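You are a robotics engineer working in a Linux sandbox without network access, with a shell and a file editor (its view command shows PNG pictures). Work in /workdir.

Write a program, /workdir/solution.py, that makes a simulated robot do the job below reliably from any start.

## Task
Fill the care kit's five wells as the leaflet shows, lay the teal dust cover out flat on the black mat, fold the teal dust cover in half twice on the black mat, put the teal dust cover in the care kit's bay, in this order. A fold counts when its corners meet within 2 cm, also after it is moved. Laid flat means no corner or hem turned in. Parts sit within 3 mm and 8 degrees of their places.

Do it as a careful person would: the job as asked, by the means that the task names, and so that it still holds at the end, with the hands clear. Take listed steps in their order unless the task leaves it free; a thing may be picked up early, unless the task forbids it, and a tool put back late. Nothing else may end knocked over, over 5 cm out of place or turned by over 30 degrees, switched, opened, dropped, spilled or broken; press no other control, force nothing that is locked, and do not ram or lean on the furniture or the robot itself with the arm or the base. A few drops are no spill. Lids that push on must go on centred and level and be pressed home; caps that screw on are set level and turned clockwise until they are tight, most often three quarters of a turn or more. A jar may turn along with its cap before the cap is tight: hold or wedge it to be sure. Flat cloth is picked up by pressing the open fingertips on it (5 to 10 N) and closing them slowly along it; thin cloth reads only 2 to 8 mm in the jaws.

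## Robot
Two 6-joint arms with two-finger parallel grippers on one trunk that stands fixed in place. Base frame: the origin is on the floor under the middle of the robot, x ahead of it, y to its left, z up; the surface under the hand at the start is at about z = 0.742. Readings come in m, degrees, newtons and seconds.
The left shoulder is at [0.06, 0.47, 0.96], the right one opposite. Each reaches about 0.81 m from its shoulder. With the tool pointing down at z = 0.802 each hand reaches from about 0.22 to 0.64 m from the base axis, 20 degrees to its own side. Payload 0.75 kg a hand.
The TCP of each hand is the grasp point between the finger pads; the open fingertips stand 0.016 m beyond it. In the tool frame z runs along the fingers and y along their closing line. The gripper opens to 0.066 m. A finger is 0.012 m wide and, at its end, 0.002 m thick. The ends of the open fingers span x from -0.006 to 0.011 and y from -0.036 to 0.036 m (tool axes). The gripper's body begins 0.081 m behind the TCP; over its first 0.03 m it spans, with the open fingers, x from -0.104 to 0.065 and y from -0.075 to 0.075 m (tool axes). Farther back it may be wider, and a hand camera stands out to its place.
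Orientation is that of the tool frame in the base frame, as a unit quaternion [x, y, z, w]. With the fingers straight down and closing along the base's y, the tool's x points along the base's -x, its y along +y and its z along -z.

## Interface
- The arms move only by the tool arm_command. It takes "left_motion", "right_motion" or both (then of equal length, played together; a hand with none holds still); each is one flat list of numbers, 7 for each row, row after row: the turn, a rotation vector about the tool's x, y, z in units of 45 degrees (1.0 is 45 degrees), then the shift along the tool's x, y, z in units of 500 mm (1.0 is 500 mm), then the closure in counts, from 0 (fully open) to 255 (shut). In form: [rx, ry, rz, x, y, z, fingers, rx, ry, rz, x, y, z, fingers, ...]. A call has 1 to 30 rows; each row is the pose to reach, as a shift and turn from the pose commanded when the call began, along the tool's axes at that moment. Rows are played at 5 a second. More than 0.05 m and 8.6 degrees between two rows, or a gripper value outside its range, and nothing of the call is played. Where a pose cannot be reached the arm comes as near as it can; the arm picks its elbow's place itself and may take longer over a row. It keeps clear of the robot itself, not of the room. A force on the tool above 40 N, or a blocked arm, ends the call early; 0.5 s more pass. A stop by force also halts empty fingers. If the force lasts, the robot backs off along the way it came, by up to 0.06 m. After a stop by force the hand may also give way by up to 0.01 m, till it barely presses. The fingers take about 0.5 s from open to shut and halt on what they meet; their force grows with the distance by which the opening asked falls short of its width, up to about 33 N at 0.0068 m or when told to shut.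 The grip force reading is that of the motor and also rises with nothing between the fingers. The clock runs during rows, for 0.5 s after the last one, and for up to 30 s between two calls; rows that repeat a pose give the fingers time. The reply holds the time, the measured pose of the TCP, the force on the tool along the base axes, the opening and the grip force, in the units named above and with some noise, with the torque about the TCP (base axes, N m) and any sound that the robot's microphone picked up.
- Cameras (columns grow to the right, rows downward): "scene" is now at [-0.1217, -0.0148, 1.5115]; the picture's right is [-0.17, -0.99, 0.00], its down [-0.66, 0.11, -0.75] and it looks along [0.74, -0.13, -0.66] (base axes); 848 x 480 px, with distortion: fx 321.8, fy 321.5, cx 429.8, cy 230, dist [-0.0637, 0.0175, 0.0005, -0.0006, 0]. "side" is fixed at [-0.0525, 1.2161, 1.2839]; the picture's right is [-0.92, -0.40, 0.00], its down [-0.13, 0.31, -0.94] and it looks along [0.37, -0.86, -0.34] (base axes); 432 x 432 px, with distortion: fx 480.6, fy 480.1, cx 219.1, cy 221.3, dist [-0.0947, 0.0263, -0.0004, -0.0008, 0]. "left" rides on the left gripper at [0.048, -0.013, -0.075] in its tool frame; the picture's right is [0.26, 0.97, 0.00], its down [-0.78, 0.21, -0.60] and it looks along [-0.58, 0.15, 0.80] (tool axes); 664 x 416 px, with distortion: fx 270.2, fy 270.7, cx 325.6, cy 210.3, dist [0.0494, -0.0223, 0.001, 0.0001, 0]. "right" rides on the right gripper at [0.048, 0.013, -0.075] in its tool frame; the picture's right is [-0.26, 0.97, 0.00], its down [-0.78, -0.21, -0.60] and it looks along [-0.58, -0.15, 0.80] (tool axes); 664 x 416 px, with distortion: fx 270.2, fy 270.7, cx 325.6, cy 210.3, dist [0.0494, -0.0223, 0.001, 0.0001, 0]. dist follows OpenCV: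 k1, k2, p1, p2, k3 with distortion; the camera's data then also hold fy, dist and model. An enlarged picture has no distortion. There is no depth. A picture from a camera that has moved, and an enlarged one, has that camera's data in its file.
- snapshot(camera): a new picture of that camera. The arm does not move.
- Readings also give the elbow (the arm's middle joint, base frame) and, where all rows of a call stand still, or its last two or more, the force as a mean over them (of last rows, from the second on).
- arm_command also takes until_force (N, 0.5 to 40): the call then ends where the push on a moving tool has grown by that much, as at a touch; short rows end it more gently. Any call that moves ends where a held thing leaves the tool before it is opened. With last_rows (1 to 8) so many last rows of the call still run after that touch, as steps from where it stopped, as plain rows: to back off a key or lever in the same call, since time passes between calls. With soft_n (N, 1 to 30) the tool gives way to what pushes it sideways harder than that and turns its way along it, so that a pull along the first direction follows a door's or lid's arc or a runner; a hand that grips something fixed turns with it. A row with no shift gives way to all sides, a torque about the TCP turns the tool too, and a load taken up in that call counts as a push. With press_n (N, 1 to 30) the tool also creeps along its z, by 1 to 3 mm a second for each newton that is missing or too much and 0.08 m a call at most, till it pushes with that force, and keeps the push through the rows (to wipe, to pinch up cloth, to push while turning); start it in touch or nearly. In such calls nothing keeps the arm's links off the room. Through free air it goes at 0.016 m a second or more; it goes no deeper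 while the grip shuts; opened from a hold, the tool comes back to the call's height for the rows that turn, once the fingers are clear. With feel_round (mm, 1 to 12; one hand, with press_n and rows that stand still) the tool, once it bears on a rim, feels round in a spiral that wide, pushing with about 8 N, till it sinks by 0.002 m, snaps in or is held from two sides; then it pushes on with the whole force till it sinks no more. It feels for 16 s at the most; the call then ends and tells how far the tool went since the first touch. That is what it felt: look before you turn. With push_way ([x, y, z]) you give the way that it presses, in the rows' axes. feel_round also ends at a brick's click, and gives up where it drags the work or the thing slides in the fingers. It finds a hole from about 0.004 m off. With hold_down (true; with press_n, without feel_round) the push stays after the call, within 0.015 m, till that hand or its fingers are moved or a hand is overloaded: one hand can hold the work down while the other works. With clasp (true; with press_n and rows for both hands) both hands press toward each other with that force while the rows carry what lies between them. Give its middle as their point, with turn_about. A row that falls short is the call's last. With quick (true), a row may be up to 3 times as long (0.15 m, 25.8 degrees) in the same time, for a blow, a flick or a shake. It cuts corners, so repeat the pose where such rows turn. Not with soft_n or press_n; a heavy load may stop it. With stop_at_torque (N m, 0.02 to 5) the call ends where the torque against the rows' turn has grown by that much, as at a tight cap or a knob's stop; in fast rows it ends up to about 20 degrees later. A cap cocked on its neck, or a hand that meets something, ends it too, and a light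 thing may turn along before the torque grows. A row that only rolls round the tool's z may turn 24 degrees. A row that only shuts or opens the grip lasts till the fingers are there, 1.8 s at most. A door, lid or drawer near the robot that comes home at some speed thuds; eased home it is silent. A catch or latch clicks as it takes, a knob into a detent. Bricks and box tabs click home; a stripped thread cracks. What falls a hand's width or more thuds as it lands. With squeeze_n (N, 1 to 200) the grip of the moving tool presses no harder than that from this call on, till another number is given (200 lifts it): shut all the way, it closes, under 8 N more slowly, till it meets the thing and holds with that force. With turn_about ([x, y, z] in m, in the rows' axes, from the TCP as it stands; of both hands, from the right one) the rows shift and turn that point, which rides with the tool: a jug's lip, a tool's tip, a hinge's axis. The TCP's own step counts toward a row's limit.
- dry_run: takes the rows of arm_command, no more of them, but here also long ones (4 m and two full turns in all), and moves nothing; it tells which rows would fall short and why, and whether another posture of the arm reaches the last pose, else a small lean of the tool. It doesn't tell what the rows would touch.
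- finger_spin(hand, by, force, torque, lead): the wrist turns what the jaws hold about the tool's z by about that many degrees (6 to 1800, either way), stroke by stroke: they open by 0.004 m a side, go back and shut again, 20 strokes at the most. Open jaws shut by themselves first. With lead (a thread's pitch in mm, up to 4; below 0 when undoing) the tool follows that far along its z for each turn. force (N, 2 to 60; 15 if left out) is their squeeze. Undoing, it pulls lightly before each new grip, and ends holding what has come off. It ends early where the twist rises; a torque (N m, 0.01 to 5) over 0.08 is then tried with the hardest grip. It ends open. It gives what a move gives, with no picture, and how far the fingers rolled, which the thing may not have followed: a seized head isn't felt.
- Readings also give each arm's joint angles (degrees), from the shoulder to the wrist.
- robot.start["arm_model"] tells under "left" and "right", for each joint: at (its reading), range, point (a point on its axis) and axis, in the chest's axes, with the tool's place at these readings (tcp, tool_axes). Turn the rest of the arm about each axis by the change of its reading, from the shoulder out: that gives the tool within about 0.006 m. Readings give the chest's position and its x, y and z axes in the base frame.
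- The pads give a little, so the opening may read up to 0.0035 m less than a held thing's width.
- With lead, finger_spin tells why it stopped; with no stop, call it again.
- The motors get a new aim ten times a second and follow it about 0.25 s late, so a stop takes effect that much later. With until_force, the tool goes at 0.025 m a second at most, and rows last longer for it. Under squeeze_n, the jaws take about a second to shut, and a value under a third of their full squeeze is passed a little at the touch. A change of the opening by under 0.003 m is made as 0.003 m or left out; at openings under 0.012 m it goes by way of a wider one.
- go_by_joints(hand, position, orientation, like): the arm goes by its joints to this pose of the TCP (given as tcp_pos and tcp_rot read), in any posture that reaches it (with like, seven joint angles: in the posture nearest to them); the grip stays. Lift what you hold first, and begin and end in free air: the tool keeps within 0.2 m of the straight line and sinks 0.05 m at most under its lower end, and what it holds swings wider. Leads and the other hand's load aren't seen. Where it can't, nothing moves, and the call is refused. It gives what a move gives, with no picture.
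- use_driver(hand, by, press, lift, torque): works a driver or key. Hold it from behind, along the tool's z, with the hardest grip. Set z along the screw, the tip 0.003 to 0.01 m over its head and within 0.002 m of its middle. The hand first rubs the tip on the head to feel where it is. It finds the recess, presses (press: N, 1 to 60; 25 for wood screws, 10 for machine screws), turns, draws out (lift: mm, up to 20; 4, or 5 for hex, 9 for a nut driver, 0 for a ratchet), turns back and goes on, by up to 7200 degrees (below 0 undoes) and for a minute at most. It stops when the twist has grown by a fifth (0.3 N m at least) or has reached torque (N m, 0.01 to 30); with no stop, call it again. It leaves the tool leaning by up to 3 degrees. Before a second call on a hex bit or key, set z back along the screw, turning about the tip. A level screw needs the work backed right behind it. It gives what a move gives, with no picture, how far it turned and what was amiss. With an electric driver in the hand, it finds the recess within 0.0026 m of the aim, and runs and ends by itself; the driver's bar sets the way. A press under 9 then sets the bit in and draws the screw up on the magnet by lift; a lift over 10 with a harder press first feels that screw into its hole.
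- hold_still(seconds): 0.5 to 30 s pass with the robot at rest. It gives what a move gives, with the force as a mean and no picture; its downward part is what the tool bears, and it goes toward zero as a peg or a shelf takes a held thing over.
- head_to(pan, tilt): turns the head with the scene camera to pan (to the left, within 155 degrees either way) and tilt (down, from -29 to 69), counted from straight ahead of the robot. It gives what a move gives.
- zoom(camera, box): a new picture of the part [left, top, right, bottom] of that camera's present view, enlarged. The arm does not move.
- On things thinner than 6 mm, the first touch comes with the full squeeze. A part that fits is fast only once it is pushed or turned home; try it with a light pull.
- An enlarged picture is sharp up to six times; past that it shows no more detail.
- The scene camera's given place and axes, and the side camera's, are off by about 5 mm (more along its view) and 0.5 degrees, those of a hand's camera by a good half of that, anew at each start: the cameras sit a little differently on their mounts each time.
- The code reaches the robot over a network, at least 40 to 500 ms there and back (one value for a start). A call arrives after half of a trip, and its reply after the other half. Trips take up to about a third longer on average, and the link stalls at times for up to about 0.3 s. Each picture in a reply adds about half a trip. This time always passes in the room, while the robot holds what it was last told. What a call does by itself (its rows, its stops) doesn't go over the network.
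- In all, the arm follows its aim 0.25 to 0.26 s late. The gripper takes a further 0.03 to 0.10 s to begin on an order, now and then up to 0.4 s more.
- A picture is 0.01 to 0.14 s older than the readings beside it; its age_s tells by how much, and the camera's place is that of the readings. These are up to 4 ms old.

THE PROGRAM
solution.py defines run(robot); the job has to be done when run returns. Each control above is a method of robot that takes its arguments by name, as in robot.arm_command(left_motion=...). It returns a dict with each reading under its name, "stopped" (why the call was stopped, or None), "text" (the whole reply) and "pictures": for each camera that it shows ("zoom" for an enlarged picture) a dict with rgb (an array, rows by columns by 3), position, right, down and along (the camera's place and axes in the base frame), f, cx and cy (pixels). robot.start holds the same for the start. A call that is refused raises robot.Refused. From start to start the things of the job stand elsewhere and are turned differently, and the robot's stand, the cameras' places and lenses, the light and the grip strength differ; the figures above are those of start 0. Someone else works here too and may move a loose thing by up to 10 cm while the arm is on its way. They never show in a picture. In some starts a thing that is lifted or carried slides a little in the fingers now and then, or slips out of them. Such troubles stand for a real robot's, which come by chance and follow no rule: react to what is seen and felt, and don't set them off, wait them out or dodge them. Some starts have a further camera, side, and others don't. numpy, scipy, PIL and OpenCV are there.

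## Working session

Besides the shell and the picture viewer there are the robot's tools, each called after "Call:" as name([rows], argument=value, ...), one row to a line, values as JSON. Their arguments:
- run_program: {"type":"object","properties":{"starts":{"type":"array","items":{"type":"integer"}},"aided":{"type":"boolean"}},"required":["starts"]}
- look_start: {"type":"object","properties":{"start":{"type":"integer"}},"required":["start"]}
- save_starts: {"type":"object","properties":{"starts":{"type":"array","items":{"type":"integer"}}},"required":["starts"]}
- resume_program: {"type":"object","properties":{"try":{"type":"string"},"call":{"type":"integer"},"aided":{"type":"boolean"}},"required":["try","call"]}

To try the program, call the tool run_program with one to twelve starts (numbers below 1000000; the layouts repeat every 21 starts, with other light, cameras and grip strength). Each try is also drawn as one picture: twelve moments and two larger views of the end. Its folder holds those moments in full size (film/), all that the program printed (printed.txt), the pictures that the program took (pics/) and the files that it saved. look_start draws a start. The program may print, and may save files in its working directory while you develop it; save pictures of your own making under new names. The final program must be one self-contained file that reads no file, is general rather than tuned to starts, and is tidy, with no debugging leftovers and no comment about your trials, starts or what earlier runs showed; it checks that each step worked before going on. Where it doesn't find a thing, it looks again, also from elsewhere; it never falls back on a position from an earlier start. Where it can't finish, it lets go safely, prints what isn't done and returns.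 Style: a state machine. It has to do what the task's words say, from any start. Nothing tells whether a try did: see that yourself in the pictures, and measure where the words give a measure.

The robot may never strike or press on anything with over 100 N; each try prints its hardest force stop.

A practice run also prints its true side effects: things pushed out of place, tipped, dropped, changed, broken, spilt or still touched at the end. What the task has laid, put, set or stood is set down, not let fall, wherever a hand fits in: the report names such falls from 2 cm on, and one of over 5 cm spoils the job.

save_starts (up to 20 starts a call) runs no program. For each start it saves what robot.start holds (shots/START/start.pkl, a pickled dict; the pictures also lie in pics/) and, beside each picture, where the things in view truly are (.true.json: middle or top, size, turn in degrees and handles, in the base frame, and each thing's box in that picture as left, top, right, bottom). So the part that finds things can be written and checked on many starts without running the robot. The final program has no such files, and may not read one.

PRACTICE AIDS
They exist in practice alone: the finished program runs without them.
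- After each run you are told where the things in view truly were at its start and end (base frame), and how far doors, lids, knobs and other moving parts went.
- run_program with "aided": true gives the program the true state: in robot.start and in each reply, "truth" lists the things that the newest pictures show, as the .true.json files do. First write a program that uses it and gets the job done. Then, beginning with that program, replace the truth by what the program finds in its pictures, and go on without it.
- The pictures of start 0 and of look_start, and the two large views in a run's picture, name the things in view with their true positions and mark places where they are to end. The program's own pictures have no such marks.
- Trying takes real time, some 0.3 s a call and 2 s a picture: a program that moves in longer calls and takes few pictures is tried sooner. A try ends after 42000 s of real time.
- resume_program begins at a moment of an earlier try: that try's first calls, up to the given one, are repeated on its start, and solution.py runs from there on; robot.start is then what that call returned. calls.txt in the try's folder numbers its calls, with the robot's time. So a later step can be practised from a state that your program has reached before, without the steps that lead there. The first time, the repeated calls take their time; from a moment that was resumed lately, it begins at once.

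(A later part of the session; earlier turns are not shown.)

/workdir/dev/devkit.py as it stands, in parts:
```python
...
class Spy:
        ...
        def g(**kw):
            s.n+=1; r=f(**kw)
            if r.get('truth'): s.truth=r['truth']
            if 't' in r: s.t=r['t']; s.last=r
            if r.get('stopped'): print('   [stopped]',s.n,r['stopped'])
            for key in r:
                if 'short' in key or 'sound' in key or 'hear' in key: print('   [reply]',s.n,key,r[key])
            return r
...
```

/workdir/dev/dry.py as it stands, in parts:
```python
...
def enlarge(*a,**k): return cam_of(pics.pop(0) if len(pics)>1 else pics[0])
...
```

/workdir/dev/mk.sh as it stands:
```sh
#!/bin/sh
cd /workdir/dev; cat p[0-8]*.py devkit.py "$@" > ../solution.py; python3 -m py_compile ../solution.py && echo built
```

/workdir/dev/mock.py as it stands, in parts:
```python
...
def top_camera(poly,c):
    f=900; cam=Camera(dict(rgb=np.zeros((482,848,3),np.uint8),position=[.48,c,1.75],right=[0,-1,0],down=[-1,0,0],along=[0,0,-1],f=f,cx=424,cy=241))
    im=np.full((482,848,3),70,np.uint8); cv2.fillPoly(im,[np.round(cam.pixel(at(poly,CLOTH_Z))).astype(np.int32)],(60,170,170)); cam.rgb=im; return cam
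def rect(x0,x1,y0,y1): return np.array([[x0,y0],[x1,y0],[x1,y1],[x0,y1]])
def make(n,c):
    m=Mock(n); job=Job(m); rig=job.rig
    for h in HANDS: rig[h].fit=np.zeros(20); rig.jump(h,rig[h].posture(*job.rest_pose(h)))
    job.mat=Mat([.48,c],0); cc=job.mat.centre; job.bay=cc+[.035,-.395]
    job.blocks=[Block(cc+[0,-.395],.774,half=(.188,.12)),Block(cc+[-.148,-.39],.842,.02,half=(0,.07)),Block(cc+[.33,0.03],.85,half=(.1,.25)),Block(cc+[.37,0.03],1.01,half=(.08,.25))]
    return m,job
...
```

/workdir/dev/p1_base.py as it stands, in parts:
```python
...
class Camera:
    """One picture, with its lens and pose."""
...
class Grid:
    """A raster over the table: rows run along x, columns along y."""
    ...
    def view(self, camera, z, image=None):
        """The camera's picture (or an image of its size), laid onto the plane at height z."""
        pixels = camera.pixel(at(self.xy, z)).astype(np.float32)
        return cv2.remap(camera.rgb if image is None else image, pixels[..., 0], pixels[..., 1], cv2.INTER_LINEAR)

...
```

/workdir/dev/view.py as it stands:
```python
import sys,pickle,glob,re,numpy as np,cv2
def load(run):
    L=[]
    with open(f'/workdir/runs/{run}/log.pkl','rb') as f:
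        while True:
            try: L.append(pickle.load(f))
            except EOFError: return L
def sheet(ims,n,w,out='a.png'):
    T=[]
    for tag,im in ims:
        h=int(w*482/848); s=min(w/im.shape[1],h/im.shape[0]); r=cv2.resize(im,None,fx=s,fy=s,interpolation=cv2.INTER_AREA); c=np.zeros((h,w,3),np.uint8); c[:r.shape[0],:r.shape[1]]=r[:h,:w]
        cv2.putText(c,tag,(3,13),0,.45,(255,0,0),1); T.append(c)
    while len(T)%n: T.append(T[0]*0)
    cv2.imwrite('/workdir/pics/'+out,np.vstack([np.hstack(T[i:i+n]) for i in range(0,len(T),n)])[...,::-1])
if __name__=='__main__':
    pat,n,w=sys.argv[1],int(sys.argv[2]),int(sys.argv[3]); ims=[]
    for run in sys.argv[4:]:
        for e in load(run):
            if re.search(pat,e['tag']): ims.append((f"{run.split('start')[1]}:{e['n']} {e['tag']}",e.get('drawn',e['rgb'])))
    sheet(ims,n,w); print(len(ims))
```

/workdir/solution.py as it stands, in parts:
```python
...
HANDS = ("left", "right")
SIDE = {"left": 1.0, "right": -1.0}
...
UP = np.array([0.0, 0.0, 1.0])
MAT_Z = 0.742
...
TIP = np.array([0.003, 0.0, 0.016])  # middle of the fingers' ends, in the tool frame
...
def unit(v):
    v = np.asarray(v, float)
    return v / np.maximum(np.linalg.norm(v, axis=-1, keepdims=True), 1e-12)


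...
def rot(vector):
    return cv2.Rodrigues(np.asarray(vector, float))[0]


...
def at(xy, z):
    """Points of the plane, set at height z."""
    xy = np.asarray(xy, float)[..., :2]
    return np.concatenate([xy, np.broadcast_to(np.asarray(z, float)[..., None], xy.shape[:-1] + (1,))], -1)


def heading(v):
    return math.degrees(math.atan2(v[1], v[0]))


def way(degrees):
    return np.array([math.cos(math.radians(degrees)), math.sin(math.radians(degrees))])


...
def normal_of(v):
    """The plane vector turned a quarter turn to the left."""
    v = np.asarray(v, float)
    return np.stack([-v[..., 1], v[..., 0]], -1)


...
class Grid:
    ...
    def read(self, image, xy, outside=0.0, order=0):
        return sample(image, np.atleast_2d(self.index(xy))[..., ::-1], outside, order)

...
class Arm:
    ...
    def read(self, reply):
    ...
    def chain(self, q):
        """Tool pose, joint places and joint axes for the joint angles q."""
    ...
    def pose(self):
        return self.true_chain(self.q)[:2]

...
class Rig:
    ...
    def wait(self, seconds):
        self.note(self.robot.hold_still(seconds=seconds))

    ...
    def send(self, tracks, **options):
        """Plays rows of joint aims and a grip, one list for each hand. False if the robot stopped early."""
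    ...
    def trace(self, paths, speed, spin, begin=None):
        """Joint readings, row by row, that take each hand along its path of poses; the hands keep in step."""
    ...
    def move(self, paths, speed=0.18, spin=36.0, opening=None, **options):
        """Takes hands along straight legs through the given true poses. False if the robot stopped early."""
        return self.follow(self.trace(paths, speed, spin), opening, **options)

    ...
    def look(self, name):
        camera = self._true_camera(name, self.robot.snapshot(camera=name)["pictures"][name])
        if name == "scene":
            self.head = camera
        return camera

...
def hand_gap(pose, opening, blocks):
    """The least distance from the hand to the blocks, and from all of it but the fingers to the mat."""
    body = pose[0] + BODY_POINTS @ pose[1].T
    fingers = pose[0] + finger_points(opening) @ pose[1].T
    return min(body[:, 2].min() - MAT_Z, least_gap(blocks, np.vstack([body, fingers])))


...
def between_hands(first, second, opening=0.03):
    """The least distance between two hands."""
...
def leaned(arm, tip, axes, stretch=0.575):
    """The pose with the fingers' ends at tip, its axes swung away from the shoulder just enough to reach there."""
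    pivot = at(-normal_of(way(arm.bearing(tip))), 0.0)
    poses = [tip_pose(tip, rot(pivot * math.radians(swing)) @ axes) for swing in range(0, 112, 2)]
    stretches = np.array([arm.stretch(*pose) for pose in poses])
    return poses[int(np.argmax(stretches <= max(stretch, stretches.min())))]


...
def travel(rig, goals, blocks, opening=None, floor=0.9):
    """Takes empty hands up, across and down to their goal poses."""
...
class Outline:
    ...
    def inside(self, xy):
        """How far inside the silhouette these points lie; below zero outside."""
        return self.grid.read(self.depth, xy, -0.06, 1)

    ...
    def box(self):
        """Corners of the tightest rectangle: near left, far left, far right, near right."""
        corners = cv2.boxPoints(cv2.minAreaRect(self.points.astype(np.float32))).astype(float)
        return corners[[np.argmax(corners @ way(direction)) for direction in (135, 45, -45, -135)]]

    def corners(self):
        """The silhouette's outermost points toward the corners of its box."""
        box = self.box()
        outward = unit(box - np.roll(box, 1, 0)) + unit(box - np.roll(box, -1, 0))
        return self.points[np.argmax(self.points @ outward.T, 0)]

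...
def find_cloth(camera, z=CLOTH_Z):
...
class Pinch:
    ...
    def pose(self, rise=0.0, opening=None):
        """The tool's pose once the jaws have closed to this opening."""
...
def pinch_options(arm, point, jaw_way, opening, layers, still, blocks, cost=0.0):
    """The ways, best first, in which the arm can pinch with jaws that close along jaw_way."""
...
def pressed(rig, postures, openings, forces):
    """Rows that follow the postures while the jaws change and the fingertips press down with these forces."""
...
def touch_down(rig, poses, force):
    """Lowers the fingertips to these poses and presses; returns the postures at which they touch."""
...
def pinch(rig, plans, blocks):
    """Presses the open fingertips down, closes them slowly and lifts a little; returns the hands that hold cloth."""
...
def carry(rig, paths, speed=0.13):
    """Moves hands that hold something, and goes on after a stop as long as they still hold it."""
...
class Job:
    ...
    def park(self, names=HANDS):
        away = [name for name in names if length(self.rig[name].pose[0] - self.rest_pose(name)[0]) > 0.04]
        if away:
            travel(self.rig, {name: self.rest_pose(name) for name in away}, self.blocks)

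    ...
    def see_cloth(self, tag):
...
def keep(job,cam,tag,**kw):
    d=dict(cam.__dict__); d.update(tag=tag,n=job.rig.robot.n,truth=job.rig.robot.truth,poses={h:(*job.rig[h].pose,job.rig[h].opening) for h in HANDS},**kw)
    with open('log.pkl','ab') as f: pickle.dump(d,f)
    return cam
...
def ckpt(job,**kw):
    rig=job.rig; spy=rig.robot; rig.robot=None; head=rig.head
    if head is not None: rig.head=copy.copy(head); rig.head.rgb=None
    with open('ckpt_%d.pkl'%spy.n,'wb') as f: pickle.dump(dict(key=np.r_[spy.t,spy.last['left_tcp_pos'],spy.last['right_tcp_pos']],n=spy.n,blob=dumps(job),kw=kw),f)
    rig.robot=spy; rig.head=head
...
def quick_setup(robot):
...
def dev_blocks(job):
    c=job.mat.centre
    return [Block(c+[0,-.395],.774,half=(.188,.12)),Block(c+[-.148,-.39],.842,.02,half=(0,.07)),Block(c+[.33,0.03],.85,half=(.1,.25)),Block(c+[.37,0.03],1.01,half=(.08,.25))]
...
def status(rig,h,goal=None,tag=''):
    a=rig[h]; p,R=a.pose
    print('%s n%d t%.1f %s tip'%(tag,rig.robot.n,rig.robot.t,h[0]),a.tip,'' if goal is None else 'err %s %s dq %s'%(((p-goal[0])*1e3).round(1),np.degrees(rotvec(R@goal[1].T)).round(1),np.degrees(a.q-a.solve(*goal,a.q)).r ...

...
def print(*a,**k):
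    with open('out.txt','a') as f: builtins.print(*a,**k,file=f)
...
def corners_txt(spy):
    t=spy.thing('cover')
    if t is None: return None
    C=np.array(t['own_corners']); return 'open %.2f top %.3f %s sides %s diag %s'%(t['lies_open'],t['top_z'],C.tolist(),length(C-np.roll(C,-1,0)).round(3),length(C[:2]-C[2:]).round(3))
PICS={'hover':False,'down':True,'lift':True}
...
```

Call:
resume_program(try="015_start3", call=100, aided=true)

```text
start 3: the program ran to its end; ended at 297 s after 60 calls; force stops 0; side effects: none; picture: runs/023_start3/film.png
truly, at the start (base frame, m): small grease tub middle [0.44, 0.466, 0.764], turned 74.0 degrees; oil dropper bottle middle [0.327, 0.223, 0.789], turned 61.0 degrees; spare tap tube middle [0.359, 0.294, 0.784], turned -77.0 degrees; push grease gun middle [0.532, 0.251, 0.789], turned 36.0 degrees; fuse vial middle [0.407, 0.275, 0.768], turned -98.0 degrees; teal dust cover middle [0.46, -0.152, 0.767], its own corners [[0.502, -0.112, 0.743], [0.579, -0.156, 0.743], [0.43, -0.1, 0.767], [0.304, -0.143, 0.743]], 20% lying open; black mat top [0.48, -0.08, 0.742], turned -90.0 degrees; care kit's bay top [0.515, -0.475, 0.744], turned -90.0 degrees
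truly, at the end (base frame, m): small grease tub middle [0.44, 0.466, 0.764], turned 74.0 degrees; oil dropper bottle middle [0.327, 0.223, 0.789], turned 61.0 degrees; spare tap tube middle [0.359, 0.294, 0.784], turned -77.0 degrees; push grease gun middle [0.532, 0.251, 0.789], turned 36.0 degrees; fuse vial middle [0.407, 0.275, 0.768], turned -98.0 degrees; teal dust cover middle [0.461, -0.095, 0.746], its own corners [[0.309, 0.09, 0.744], [0.317, 0.056, 0.765], [0.513, -0.311, 0.743], [0.496, -0.3, 0.743]], 48% lying open; black mat top [0.48, -0.08, 0.742], turned -90.0 degrees; care kit's bay top [0.516, -0.482, 0.744], turned -91.0 degrees; care kit case middle [0.483, -0.482, 0.757], turned -91.0 degrees; care kit leaflet middle [0.795, 0.004, 0.873], turned -91.0 degrees
```

```bash
cd /workdir; R=$(ls runs | tail -1); cat runs/$R/out.txt | cut -c1-220; python3 dev/view.py '.' 5 400 $R
```

```text
resumed from (np.float64(0.002900000000000127), '/workdir/runs/015_start3/ckpt_100.pkl')
SEE strip 102 open 0.48 top 0.760 [[0.309, 0.09, 0.743], [0.317, 0.089, 0.76], [0.497, -0.308, 0.755], [0.496, -0.3, 0.743]] sides [0.019 0.436 0.014 0.433] diag [0.44  0.429] area 0.0667
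ends [array([ 0.5521, -0.2826]), array([0.382 , 0.1189])] 436.0503144264222 -5.000000000000083
lean at end [-2.222  -3.2263  0.8087]
--- A right [ 0.5521 -0.2826] 20 [(8, 8), (13, 17), (19, 25)] [(20, 8)]
 pushed n106 t219.0 r tip [ 0.5393 -0.2554  0.7458] err [-0.8 -0.2 -0. ] [-0.1  0.2  0. ] dq [ 0.02 -0.04  0.03 -0.14  0.22  0.12] F [-3.  -1.6  1.4] w 0.0483 bank 3.97 tilt -19.74
 risen n107 t220.8 r tip [ 0.5349 -0.2436  0.7687] err [ 0.2 -0.3 -0.4] [-0.3  0.5 -0. ] dq [-0.01  0.23 -0.52 -0.12  0.84  0.09] F [-2.  -2.6 -9. ] w 0.0481 bank -0.10 tilt -19.45
 slid n109 t222.5 r tip [ 0.5338 -0.2436  0.7506] err [-0.6 -1.3 -1.5] [-0.1  0.4 -0.1] dq [-0.13  0.17 -0.08  0.2   0.32 -0.15] F [ 1.8 -0.2  5.2] w 0.0481 bank 0.07 tilt -19.59
 shut n112 t225.8 r tip [ 0.5425 -0.2617  0.7507]  F [ 0.7  2.5 -0.1] w 0.0023 bank 0.18 tilt -19.79
open 0.48 top 0.764 [[0.308, 0.09, 0.743], [0.315, 0.082, 0.76], [0.508, -0.308, 0.761], [0.496, -0.3, 0.743]] sides [0.02  0.435 0.023 0.433] diag [0.446 0.423]
open 0.49 top 0.765 [[0.308, 0.09, 0.743], [0.315, 0.078, 0.761], [0.504, -0.313, 0.751], [0.496, -0.3, 0.743]] sides [0.023 0.434 0.017 0.433] diag [0.448 0.419]
SEE strip 117 open 0.49 top 0.765 [[0.308, 0.09, 0.743], [0.315, 0.078, 0.761], [0.504, -0.313, 0.751], [0.496, -0.3, 0.743]] sides [0.023 0.434 0.017 0.433] diag [0.448 0.419] area 0.0658
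ends [array([ 0.5487, -0.2825]), array([0.3788, 0.1184])] 435.34309816360485 -7.50000000000006
lean at end [-1.1114 -1.6128  0.4045]
--- B right [ 0.5487 -0.2825] 20 [(11, 8), (16, 17), (23, 25)] [(23, 8)]
 pushed n121 t241.2 r tip [ 0.5358 -0.2539  0.7459] err [ 0.1 -0.5  0.3] [-0.2 -0.1  0.1] dq [ 0.05 -0.07  0.05 -0.57 -0.04  0.4 ] F [8.5 2.8 0.6] w 0.0437 bank 3.73 tilt -19.98
 risen n122 t243.0 r tip [ 0.5296 -0.2417  0.7691] err [-0.7 -0.3 -0. ] [-0.1  0.4 -0.1] dq [-0.02  0.02 -0.15  0.16  0.51 -0.07] F [-1.3 -1.7 -9.2] w 0.0437 bank 0.07 tilt -19.61
 slid n124 t244.7 r tip [ 0.5293 -0.2418  0.7522] err [-1.  -0.4  0.1] [-0.1  0.2  0. ] dq [ 0.   -0.1   0.11  0.1   0.2  -0.12] F [2.4 1.5 4.7] w 0.0437 bank 0.02 tilt -19.78
 shut n127 t248.0 r tip [ 0.5388 -0.2588  0.7525]  F [-0.9  0.6 -0.9] w 0.0 bank -0.06 tilt -20.17
open 0.49 top 0.765 [[0.308, 0.09, 0.743], [0.315, 0.078, 0.761], [0.503, -0.313, 0.751], [0.496, -0.3, 0.743]] sides [0.023 0.434 0.017 0.433] diag [0.448 0.419]
open 0.48 top 0.766 [[0.308, 0.089, 0.743], [0.316, 0.062, 0.764], [0.512, -0.321, 0.751], [0.496, -0.3, 0.743]] sides [0.035 0.43  0.028 0.432] diag [0.458 0.405]
SEE strip 132 open 0.48 top 0.766 [[0.308, 0.089, 0.743], [0.316, 0.062, 0.764], [0.512, -0.321, 0.751], [0.496, -0.3, 0.743]] sides [0.035 0.43  0.028 0.432] diag [0.458 0.405] area 0.0648
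ends [array([ 0.5533, -0.2907]), array([0.3772, 0.1157])] 442.7949256896975 -10.999999999999998
lean at end [0. 0. 0.]
--- C right [ 0.5533 -0.2907] 20 [(15, 8), (19, 17), (24, 25)] [(24, 8)]
 pushed n136 t263.4 r tip [ 0.5432 -0.2684  0.7453] err [ 4.1 -8.3 -0.2] [-0.5 -0.5 -0.3] dq [-0.87  0.01  0.05 -0.78 -0.31 -0.06] F [ 9.7 -1.6  2.2] w 0.0412 bank 3.36 tilt -20.18
 risen n137 t265.6 r tip [ 0.5332 -0.252   0.769 ] err [-1.5 -1.1 -0.1] [-0.3  0.4 -0.1] dq [ 0.02 -0.1   0.09 -0.3   0.46  0.32] F [ 0.9  0.8 -8.4] w 0.0403 bank -0.13 tilt -19.55
 slid n139 t267.2 r tip [ 0.5347 -0.2506  0.7525] err [-0.1  0.2  0.4] [-0.  -0.   0.1] dq [ 0.02 -0.05  0.01  0.01  0.01 -0.09] F [-9.1 -4.2  5.7] w 0.0403 bank -0.03 tilt -20.02
 shut n142 t270.3 r tip [ 0.541  -0.2664  0.7523]  F [-1.5  0.6  0.3] w 0.0 bank -0.08 tilt -19.88
open 0.49 top 0.766 [[0.308, 0.089, 0.743], [0.316, 0.062, 0.764], [0.51, -0.321, 0.749], [0.496, -0.3, 0.743]] sides [0.035 0.43  0.026 0.432] diag [0.457 0.405]
open 0.48 top 0.765 [[0.309, 0.09, 0.744], [0.317, 0.056, 0.765], [0.517, -0.324, 0.749], [0.496, -0.3, 0.743]] sides [0.041 0.43  0.032 0.433] diag [0.463 0.399]
SEE strip 147 open 0.48 top 0.765 [[0.309, 0.09, 0.744], [0.317, 0.056, 0.765], [0.517, -0.324, 0.749], [0.496, -0.3, 0.743]] sides [0.041 0.43  0.032 0.433] diag [0.463 0.399] area 0.0641
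ends [array([ 0.5476, -0.2964]), array([0.377 , 0.1134])] 443.42130208015453 -20.000000000000053
lean at end [0. 0. 0.]
--- D right [ 0.5476 -0.2964] 20 [(8, 7), (12, 14), (17, 20)] [(20, 7)]
 pushed n151 t286.1 r tip [ 0.5349 -0.271   0.7457] err [ 0.1 -1.6 -0. ] [-0.3  0.1 -0. ] dq [-0.11 -0.01 -0.06 -0.52  0.25  0.36] F [ 0.9 -1.9  1.1] w 0.0483 bank 3.80 tilt -19.72
 risen n152 t287.8 r tip [ 0.5309 -0.26    0.7633] err [ 0.8 -0.6 -0.8] [-0.1  0.2 -0.2] dq [-0.1   0.24 -0.36 -0.02  0.35  0.12] F [ 8.   3.1 -9.5] w 0.0483 bank 0.03 tilt -19.76
 slid n154 t289.3 r tip [ 0.5292 -0.2581  0.7503] err [ 0.4 -1.4 -0.8] [-0.2  0.3 -0. ] dq [-0.13  0.16 -0.23 -0.16  0.39  0.03] F [3.8 0.8 4.4] w 0.0483 bank -0.10 tilt -19.67
 shut n157 t292.6 r tip [ 0.5378 -0.2762  0.7509]  F [-2.   0.4  0.7] w 0.0023 bank -0.02 tilt -20.00
open 0.47 top 0.765 [[0.309, 0.09, 0.744], [0.317, 0.056, 0.765], [0.516, -0.31, 0.747], [0.496, -0.3, 0.743]] sides [0.041 0.417 0.023 0.433] diag [0.45  0.399]
open 0.48 top 0.765 [[0.309, 0.09, 0.744], [0.317, 0.056, 0.765], [0.513, -0.311, 0.743], [0.496, -0.3, 0.743]] sides [0.041 0.417 0.02  0.433] diag [0.45  0.399]
342.9638640880585
20
```

View /workdir/pics/a.png

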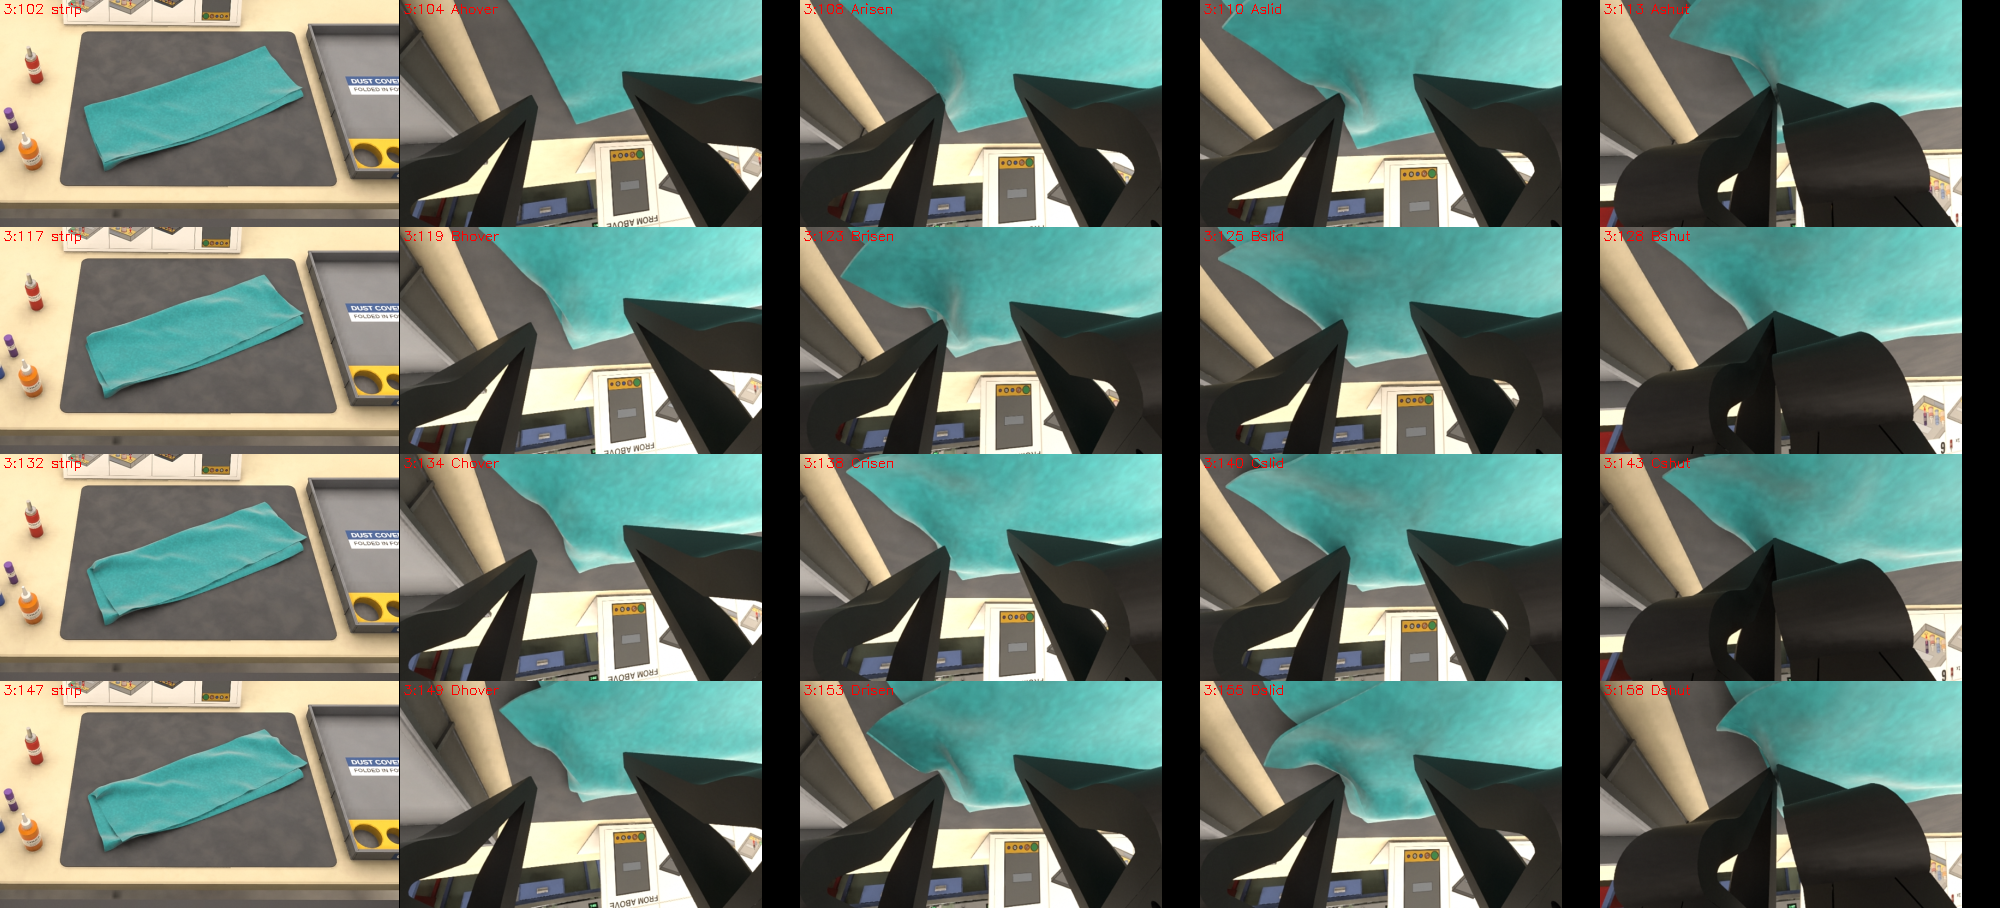

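```bash
cd /workdir/dev; cat off.py; cat > t.py <<'EOF'
from off import *
import view
L=view.load('021_start3'); ims=[]
for e in L:
    if e['tag'] in('Cleft','Eleft','Erisen','Dslid'):
        c=Camera.__new__(Camera); c.__dict__.update(e); ims.append((e['tag'],e['rgb']))
for e in L:
    if e['tag']=='flat' and e['n']==140:
        c=Camera.__new__(Camera); c.__dict__.update(e); g=Grid([.27,-.33],[.67,.2],.0006); v=g.view(c,.745)[::-1,::-1]; 
        v=cv2.createCLAHE(6,(6,6)).apply(v[...,1].copy()); ims.append(('top',np.dstack([v]*3)))
view.sheet(ims[1:],2,1000)
EOF
python3 t.py
```

```text
# offline helpers: loads the program's parts and logged pictures
import glob,sys,pickle
for fn in sorted(glob.glob('/workdir/dev/p[0-8]*.py')): exec(compile(open(fn).read(),fn,'exec'))
np.set_printoptions(precision=4,suppress=True,linewidth=200)
from view import load,sheet
def cam_of(e):
    c=Camera.__new__(Camera); c.__dict__.update({k:v for k,v in e.items() if k in('rgb','pos','axes','focal','centre','lens','size','mount','q','opening')}); return c
def tr(e,n='cover'):
    for t in e['truth'] or []:
        if n in t['name']: return t
def mark(im,cam,xy,col,r=3,z=None):
    for p in np.atleast_2d(xy):
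        u=cam.pixel(p if len(p)==3 else at(p,z or CLOTH_Z)); cv2.circle(im,(int(round(u[0])),int(round(u[1]))),r,col,-1 if r<3 else 1)
```

View /workdir/pics/a.png

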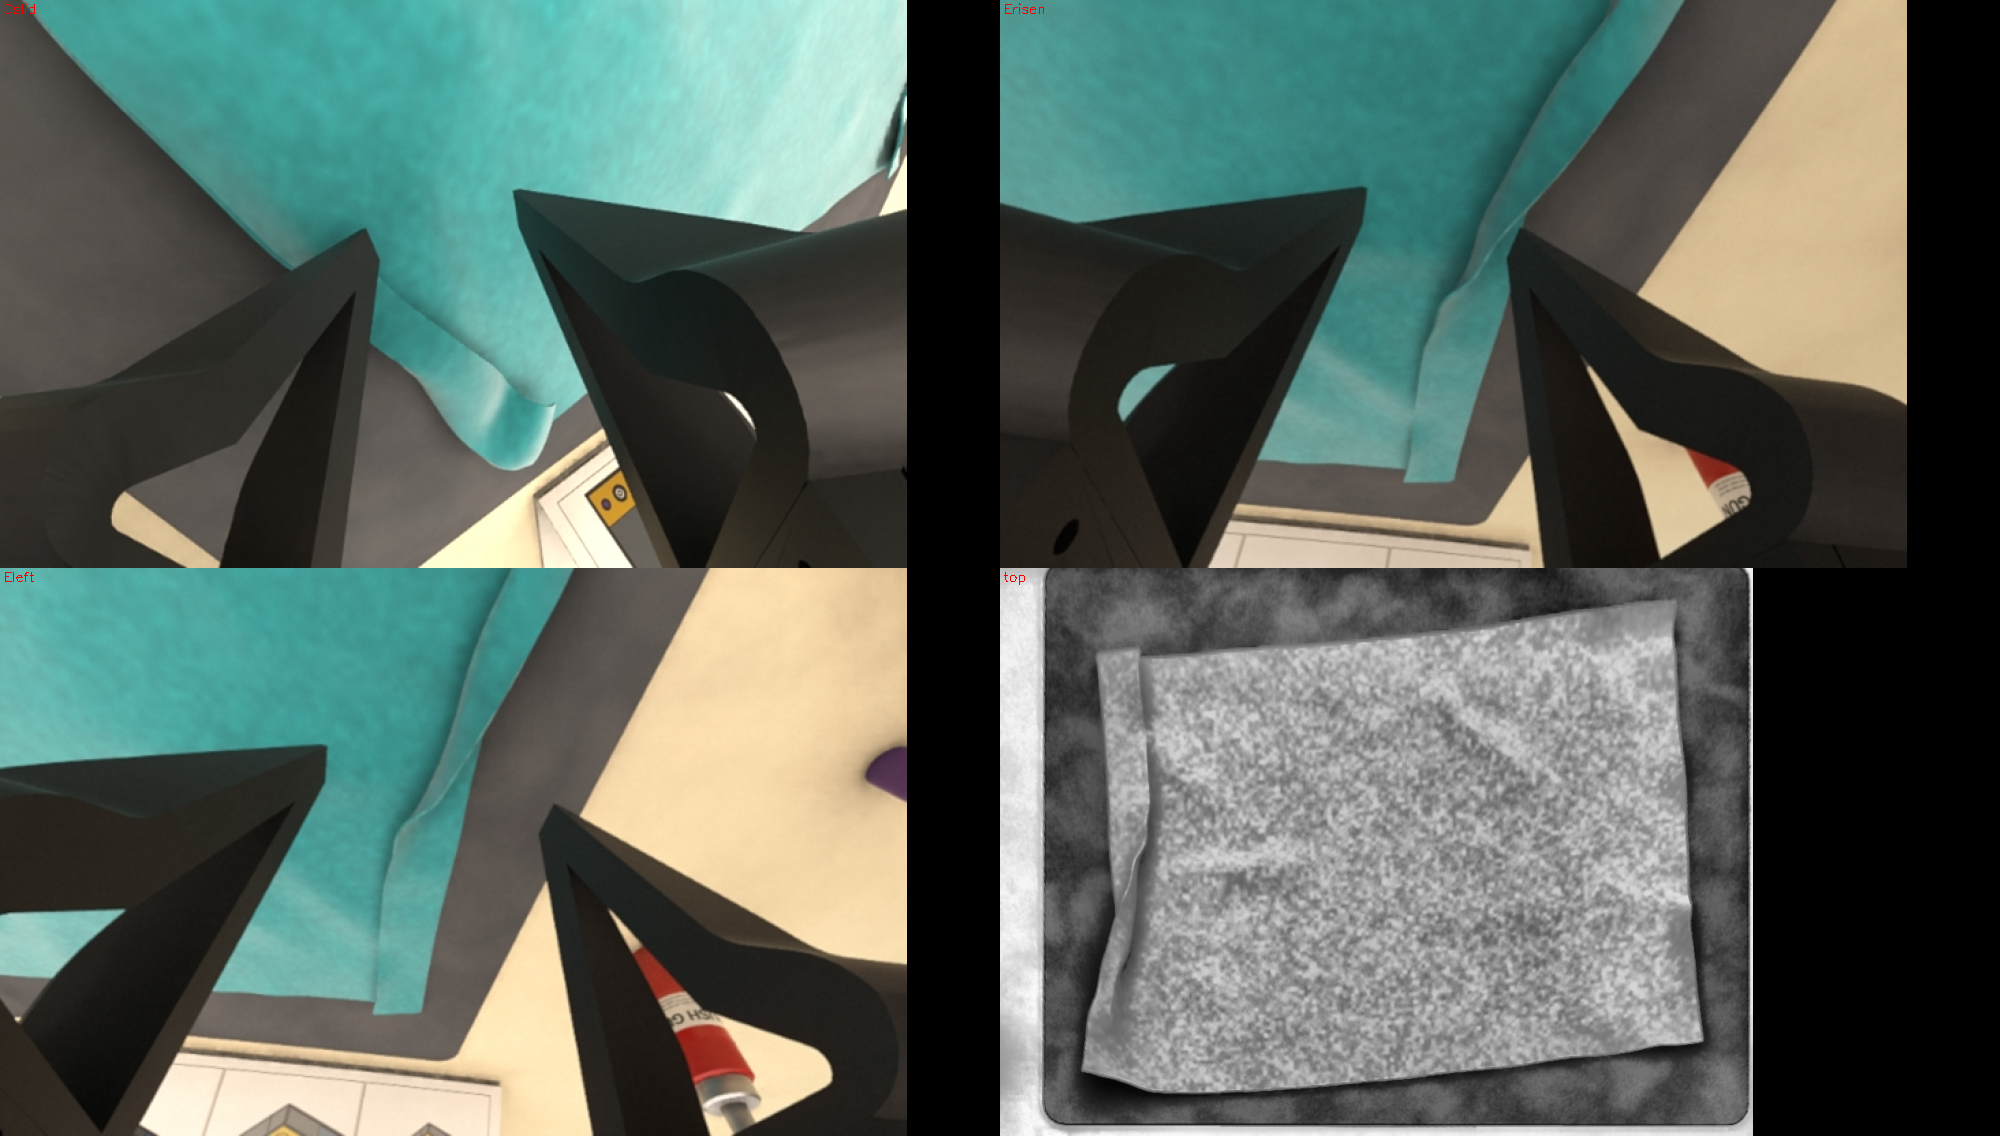

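```bash
cd /workdir/dev
cat > exp13.py <<'EOF'
def first(g): return next(iter(g),None)
def shot(job,tag,pts): keep(job,job.rig.enlarge(np.array(pts)),tag); print(tag,corners_txt(job.rig.robot))
def pair_of(rig,options):
    options={n:list(o) for n,o in options.items()}
    for a,b in sorted(itertools.product(options['left'],options['right']),key=lambda p:p[0].cost+p[1].cost):
        if between_hands(a.pose(),b.pose(),a.opening)>.015: return dict(left=a,right=b)
def edge_of(cloth,point,out):
    st=np.arange(-.05,.05,.0005); return point+out*st[cloth.inside(point+st[:,None]*out)>0].max()
def strip_axes(cloth):
    (cx,cy),(w,h),a=cv2.minAreaRect(cloth.points.astype(np.float32)); u=way(a if w>h else a+90)
    return np.array([cx,cy]),u,max(w,h),min(w,h)
def held_path(rig,plans,steps,spread=0.0):
    mid=np.mean([p.pose(0,0)[0]+p.pose(0,0)[1]@TIP for p in plans.values()],0)
    paths={}
    for n,p in plans.items():
        pos,axes=p.pose(0,0); off=pos+axes@TIP-mid; off[:2]+=unit(off[:2])*spread/2
        paths[n]=[leaned(rig[n],at(xy,mid[2]+rise)+rot(UP*math.radians(t))@off,rot(UP*math.radians(t))@axes,.585) for xy,rise,t in steps]
    return paths
def push_over(job,names,n,z,w=.03):
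    rig=job.rig; P={}
    for h in names:
        tip,axes=rig[h].tip,rig[h].pose[1]
        P[h]=[leaned(rig[h],at(tip[:2]+n*(w/2+a),MAT_Z+z+up),axes,.588) for a,up in ((0,.006),(.012,.008),(.034,.002),(.036,.05))]
    rig.move({h:P[h][:1] for h in names},.02,opening=w)
    for h in names: keep(job,rig.look(h),'opened'+h[0])
    rig.move({h:P[h][1:3] for h in names},.035); print('swept',corners_txt(rig.robot))
    rig.move({h:P[h][3:] for h in names},.08)
def crease1(job):
    rig=job.rig; cloth=job.see_cloth('flat'); nl,fl,fr,nr=cloth.corners(); box=cloth.box(); c=job.mat.centre
    across=unit(box[1]-box[0]); along=unit(box[0]-box[3]); opts={}
    for name,near,far in (('left',nl,fl),('right',nr,fr)):
        out=SIDE[name]*along; edge=edge_of(cloth,(near+far)/2,out)
        opts[name]=pinch_options(rig[name],edge-out*.012,heading(across),.06,(1,1),0,job.blocks)
    plans=pair_of(rig,opts)
    held=pinch(rig,plans,job.blocks); print('held',held)
    if len(held)<2: return False
    s=np.sign(c[1]); phi=s*22; n=way(phi); turn=phi-heading(across)
    end=c+[-.04,np.clip(-c[1],-.012,.012)]+.045*n; mid=(plans['left'].point+plans['right'].point)/2; top=.122
    carry(rig,held_path(rig,plans,[(mid,.1,0),(end-n*(top+.012),top+.045,turn)],.003),.1)
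    rig.wait(.7); shot(job,'hung',[[.3,c[1]-.26,.95],[.5,c[1]+.26,.95],[.5,c[1]-.26,.95],[.3,c[1],.74]])
    carry(rig,held_path(rig,plans,[(end-n*b,z,turn) for b,z in ((top+.007,top+.01),(.026,.035),(.007,.013),(0,.007))],.003),.08)
    print('laid',corners_txt(rig.robot))
    push_over(job,HANDS,n,.008)
    job.park(); job.see_cloth('fold1'); return True
def middle_of(cloth):
    mid,u,L,B=strip_axes(cloth); n=normal_of(u); n=n*np.sign(n[0]); u=normal_of(n)
    ends=[edge_of(cloth,mid+sg*u*(L/2-.01)+n*(B/2-.03),sg*u) for sg in (-1,1)]; m=mid+u*((ends[0]+ends[1])/2-mid)@u*1 if 0 else mid+u*(((ends[0]+ends[1])/2-mid)@u)
    O=[edge_of(cloth,m+u*d+n*B/2,n) for d in (-.03,.03)]; M=[edge_of(cloth,m+u*d-n*B/2,-n) for d in (-.03,.03)]
    print('strip',mid,u,L,B,'O',O,'M',M)
    return O,M,n
def crease2(job,drag=.014):
    rig=job.rig; cloth=job.see_cloth('strip'); c=job.mat.centre; O,M,n=middle_of(cloth)
    near,far=('right','left') if c[1]>0 else ('left','right')
    def opts(O,M,inset):
        o={far:[p for p in pinch_options(rig[far],(O[0]+O[1])/2-n*.005,heading(O[1]-O[0]),.06,(2,2),0,job.blocks)]}
        o[near]=[p for p in pinch_options(rig[near],(M[0]+M[1])/2+n*inset,heading(M[1]-M[0]),.06,(1,1),0,job.blocks) if p.tilt*(way(p.azimuth)@n)>25]
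        return pair_of(rig,o)
    if drag:
        p=opts(O,M,.02)[near]; p.layers=(2,2); q=copy.copy(p); q.point=p.point+n*drag
        travel(rig,{near:p.pose(.035)},job.blocks,.06); keep(job,rig.look(near),'before')
        post=touch_down(rig,{near:p.pose()},3.0)
        rig.send(pressed(rig,rig.trace({near:[q.pose()]},.015,30,post),{},(3.0,3.0))); status(rig,near,q.pose(),'dragged'); keep(job,rig.look(near),'dragged')
        rig.move({near:[q.pose(.02),p.pose(.035)]},.05); keep(job,rig.look(near),'after'); print(corners_txt(rig.robot))
        job.park(); cloth=job.see_cloth('strip2'); O,M,n=middle_of(cloth); ckpt(job,state='crease2'); print('== CKPT',rig.robot.n)
    plans=opts(O,M,.007)
    held=pinch(rig,plans,job.blocks); print('held',held,corners_txt(rig.robot))
    if len(held)<2: return False
    mid=(plans['left'].point+plans['right'].point)/2; turn=90-heading(plans['left'].point-plans['right'].point); top=.19; y=np.clip(0,c[1]-.15,c[1]+.15); end=np.array([c[0]+.045,y]); e=way(0)
    carry(rig,held_path(rig,plans,[(mid,.1,0),(mid,top+.04,0)],.003),.08); shot(job,'hung2',[[.3,-.2,1.0],[.6,.2,1.0],[.6,-.2,1.0],[.3,0,.74]])
    carry(rig,held_path(rig,plans,[((mid+end-e*top)/2,top+.05,turn/2),(end-e*(top+.012),top+.045,turn)],.003),.08)
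    rig.wait(.7); shot(job,'hung3',[[.3,-.2,1.0],[.5,.2,1.0],[.5,-.2,1.0],[.3,0,.74]])
    carry(rig,held_path(rig,plans,[(end-e*b,z,turn) for b,z in ((top+.007,top+.01),(.026,.04),(.007,.017),(0,.011))],.003),.08)
    print('laid',corners_txt(rig.robot))
    push_over(job,HANDS,e,.014)
    job.park(); job.see_cloth('fold2'); return True
def run(robot):
    global JOB
    t0=time.time(); spy,job,rig=quick_setup(robot); JOB=job; job.blocks=dev_blocks(job); job.bay=job.mat.centre+[.035,-.395]; rig.look('scene')
    st=job.kw['state']; PICS.update(down=True,shut=False,lift=True)
    try:
        if st=='fold_once' and crease1(job): st='fold_twice'; ckpt(job,state=st); print('== CKPT',spy.n)
        if st in('fold_twice','crease2') and crease2(job,.014*(st=='fold_twice')): st='stow'; ckpt(job,state=st); print('== CKPT',spy.n)
    except Exception:
        import traceback; print(traceback.format_exc())
    print(time.time()-t0)
EOF
cat > mock13.py <<'EOF'
from mock import *
import off
exec(open('exp13.py').read(),off.__dict__)
off.shot=lambda *a:None; off.corners_txt=lambda *a:''; off.status=lambda *a:None; off.keep=lambda *a:None; off.JOB=None; off.ckpt=lambda *a,**k:None
def hook(kind,*a):
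    if kind=='hover':
        for h,p in a[1].items(): print('  PINCH',h,'cost %.2f'%p.cost,p.point,'az %.0f tilt %.0f'%(p.azimuth,p.tilt))
off.hook=hook
for c in (.12,.07,-.08,-.18):
    m,job=make(0,c); job.rig.look=lambda n:None; s=np.sign(c); print('=====',c)
    def see(tag):
        if tag=='flat': P=rect(.31,.61,c-.22,c+.22)
        else: phi=s*22; P=rect(-.075,.075,-.22,.22)@np.array([way(phi),way(phi+90)])+[.44,c+np.clip(-c,-.012,.012)]
        job.cloth=find_cloth(top_camera(P,c)); return job.cloth
    job.see_cloth=see
    for f in (lambda:off.crease1(job),lambda:off.crease2(job)):
      try:
            k0=len(m.trace); f()
            g=min([hand_gap(m.A[h].chain(r[h])[:2],.03,job.blocks[1:]) for r in m.trace[k0::2] for h in HANDS]+[1]); b=min([between_hands(*[m.A[h].chain(r[h])[:2] for h in HANDS]) for r in m.trace[k0::2]]+[1])
            print('   t%.0f gap %.0f between %.0f q5 %.2f'%(m.t,g*1e3,b*1e3,min(abs(r[h][4]) for r in m.trace[k0:] for h in HANDS)))
      except Exception: traceback.print_exc(limit=-3)
EOF
python3 mock13.py 2>&1 | cut -c1-200
```

```text
Traceback (most recent call last):
  File "/workdir/dev/mock13.py", line 18, in <module>
    k0=len(m.trace); f()
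                     ~^^
  File "/workdir/dev/mock13.py", line 16, in <lambda>
    for f in (lambda:off.crease1(job),lambda:off.crease2(job)):
                                             ~~~~~~~~~~~^^^^^
  File "<string>", line 59, in crease2
TypeError: 'NoneType' object is not subscriptable
===== 0.12
  PINCH left cost 0.78 [0.4587 0.3284] az -90 tilt 0
  PINCH right cost 0.34 [ 0.4588 -0.091 ] az 90 tilt 0
held ['left', 'right']
laid 
swept 
   t40 gap 49 between 100 q5 0.67
strip [0.4387 0.1071] [-0.3739  0.9275] 0.4420938193798065 0.15214844048023224 O [array([0.521 , 0.1079]), array([0.4985, 0.1636])] M [array([0.3803, 0.0512]), array([0.3574, 0.1067])]

strip [0.4387 0.1071] [-0.3739  0.9275] 0.4420938193798065 0.15214844048023224 O [array([0.521 , 0.1079]), array([0.4985, 0.1636])] M [array([0.3803, 0.0512]), array([0.3574, 0.1067])]
== CKPT 20
  PINCH left cost 0.54 [0.5051 0.1339] az 22 tilt 0
  PINCH right cost 1.48 [0.3754 0.0816] az 22 tilt 28
held ['left', 'right'] 
laid 
swept 
   t100 gap 35 between 25 q5 0.83
===== 0.07
  PINCH left cost 0.65 [0.4587 0.2784] az -90 tilt 0
  PINCH right cost 0.40 [ 0.4588 -0.141 ] az 90 tilt 0
held ['left', 'right']
laid 
swept 
   t40 gap 44 between 100 q5 0.72
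strip [0.4387 0.0571] [-0.3739  0.9275] 0.4420938193798065 0.15214844048023224 O [array([0.521 , 0.0579]), array([0.4985, 0.1136])] M [array([0.3803, 0.0012]), array([0.3574, 0.0567])]

strip [0.4387 0.0571] [-0.3739  0.9275] 0.4420938193798065 0.15214844048023224 O [array([0.521 , 0.0579]), array([0.4985, 0.1136])] M [array([0.3803, 0.0012]), array([0.3574, 0.0567])]
== CKPT 20
  PINCH left cost 1.14 [0.5051 0.0839] az 22 tilt 10
  PINCH right cost 2.05 [0.3754 0.0316] az 22 tilt 34
held ['left', 'right'] 
laid 
swept 
   t96 gap 22 between 11 q5 0.56
===== -0.08
  PINCH left cost 0.38 [0.4587 0.1284] az -90 tilt 0
  PINCH right cost 0.68 [ 0.4588 -0.291 ] az 90 tilt 0
held ['left', 'right']
laid 
swept 
   t40 gap 46 between 100 q5 0.71
strip [ 0.4387 -0.0694] [0.3739 0.9275] 0.4420996308326721 0.1521437019109726 O [array([ 0.4981, -0.1256]), array([ 0.521 , -0.0702])] M [array([ 0.3569, -0.0687]), array([ 0.3794, -0.0131])]

strip [ 0.4387 -0.0694] [0.3739 0.9275] 0.4420996308326721 0.1521437019109726 O [array([ 0.4981, -0.1256]), array([ 0.521 , -0.0702])] M [array([ 0.3569, -0.0687]), array([ 0.3794, -0.0131])]
== CKPT 20
  PINCH left cost 2.06 [ 0.3747 -0.0435] az -22 tilt 34
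  PINCH right cost 0.77 [ 0.5049 -0.096 ] az -22 tilt 10
held ['left', 'right'] 
laid 
swept 
   t96 gap 27 between 14 q5 0.62
===== -0.18
  PINCH left cost 0.48 [0.4587 0.0284] az -90 tilt 10
  PINCH right cost 0.97 [ 0.4588 -0.391 ] az 90 tilt 0
held ['left', 'right']
laid 
swept 
   t41 gap -1 between 100 q5 0.33
strip [ 0.4387 -0.1694] [0.3739 0.9275] 0.4420996308326721 0.1521437168121338 O [array([ 0.4981, -0.2256]), array([ 0.521 , -0.1702])] M [array([ 0.3569, -0.1687]), array([ 0.3794, -0.1131])]
```

```bash
cd /workdir/dev; ./mk.sh exp13.py
```

```text
built
```

Call:
resume_program(try="012_start3", call=82, aided=true)

```text
start 3: the program ran to its end; ended at 284 s after 55 calls; force stops 0; side effects: none; picture: runs/024_start3/film.png
truly, at the start (base frame, m): small grease tub middle [0.44, 0.466, 0.764], turned 74.0 degrees; oil dropper bottle middle [0.327, 0.223, 0.789], turned 61.0 degrees; spare tap tube middle [0.359, 0.294, 0.784], turned -77.0 degrees; push grease gun middle [0.532, 0.251, 0.789], turned 36.0 degrees; fuse vial middle [0.407, 0.275, 0.768], turned -98.0 degrees; teal dust cover middle [0.46, -0.152, 0.767], its own corners [[0.502, -0.112, 0.743], [0.579, -0.156, 0.743], [0.43, -0.1, 0.767], [0.304, -0.143, 0.743]], 20% lying open; black mat top [0.48, -0.08, 0.742], turned -90.0 degrees; care kit's bay top [0.515, -0.475, 0.744], turned -90.0 degrees
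truly, at the end (base frame, m): small grease tub middle [0.44, 0.466, 0.764], turned 74.0 degrees; oil dropper bottle middle [0.327, 0.223, 0.789], turned 61.0 degrees; spare tap tube middle [0.359, 0.294, 0.784], turned -77.0 degrees; push grease gun middle [0.532, 0.251, 0.789], turned 36.0 degrees; fuse vial middle [0.407, 0.275, 0.768], turned -98.0 degrees; teal dust cover middle [0.422, -0.029, 0.756], its own corners [[0.377, -0.08, 0.743], [0.347, 0.043, 0.743], [0.34, 0.084, 0.743], [0.348, -0.072, 0.743]], 28% lying open; black mat top [0.48, -0.08, 0.742], turned -90.0 degrees; care kit's bay top [0.515, -0.475, 0.744], turned -90.0 degrees; care kit case middle [0.482, -0.475, 0.757], turned -90.0 degrees
```

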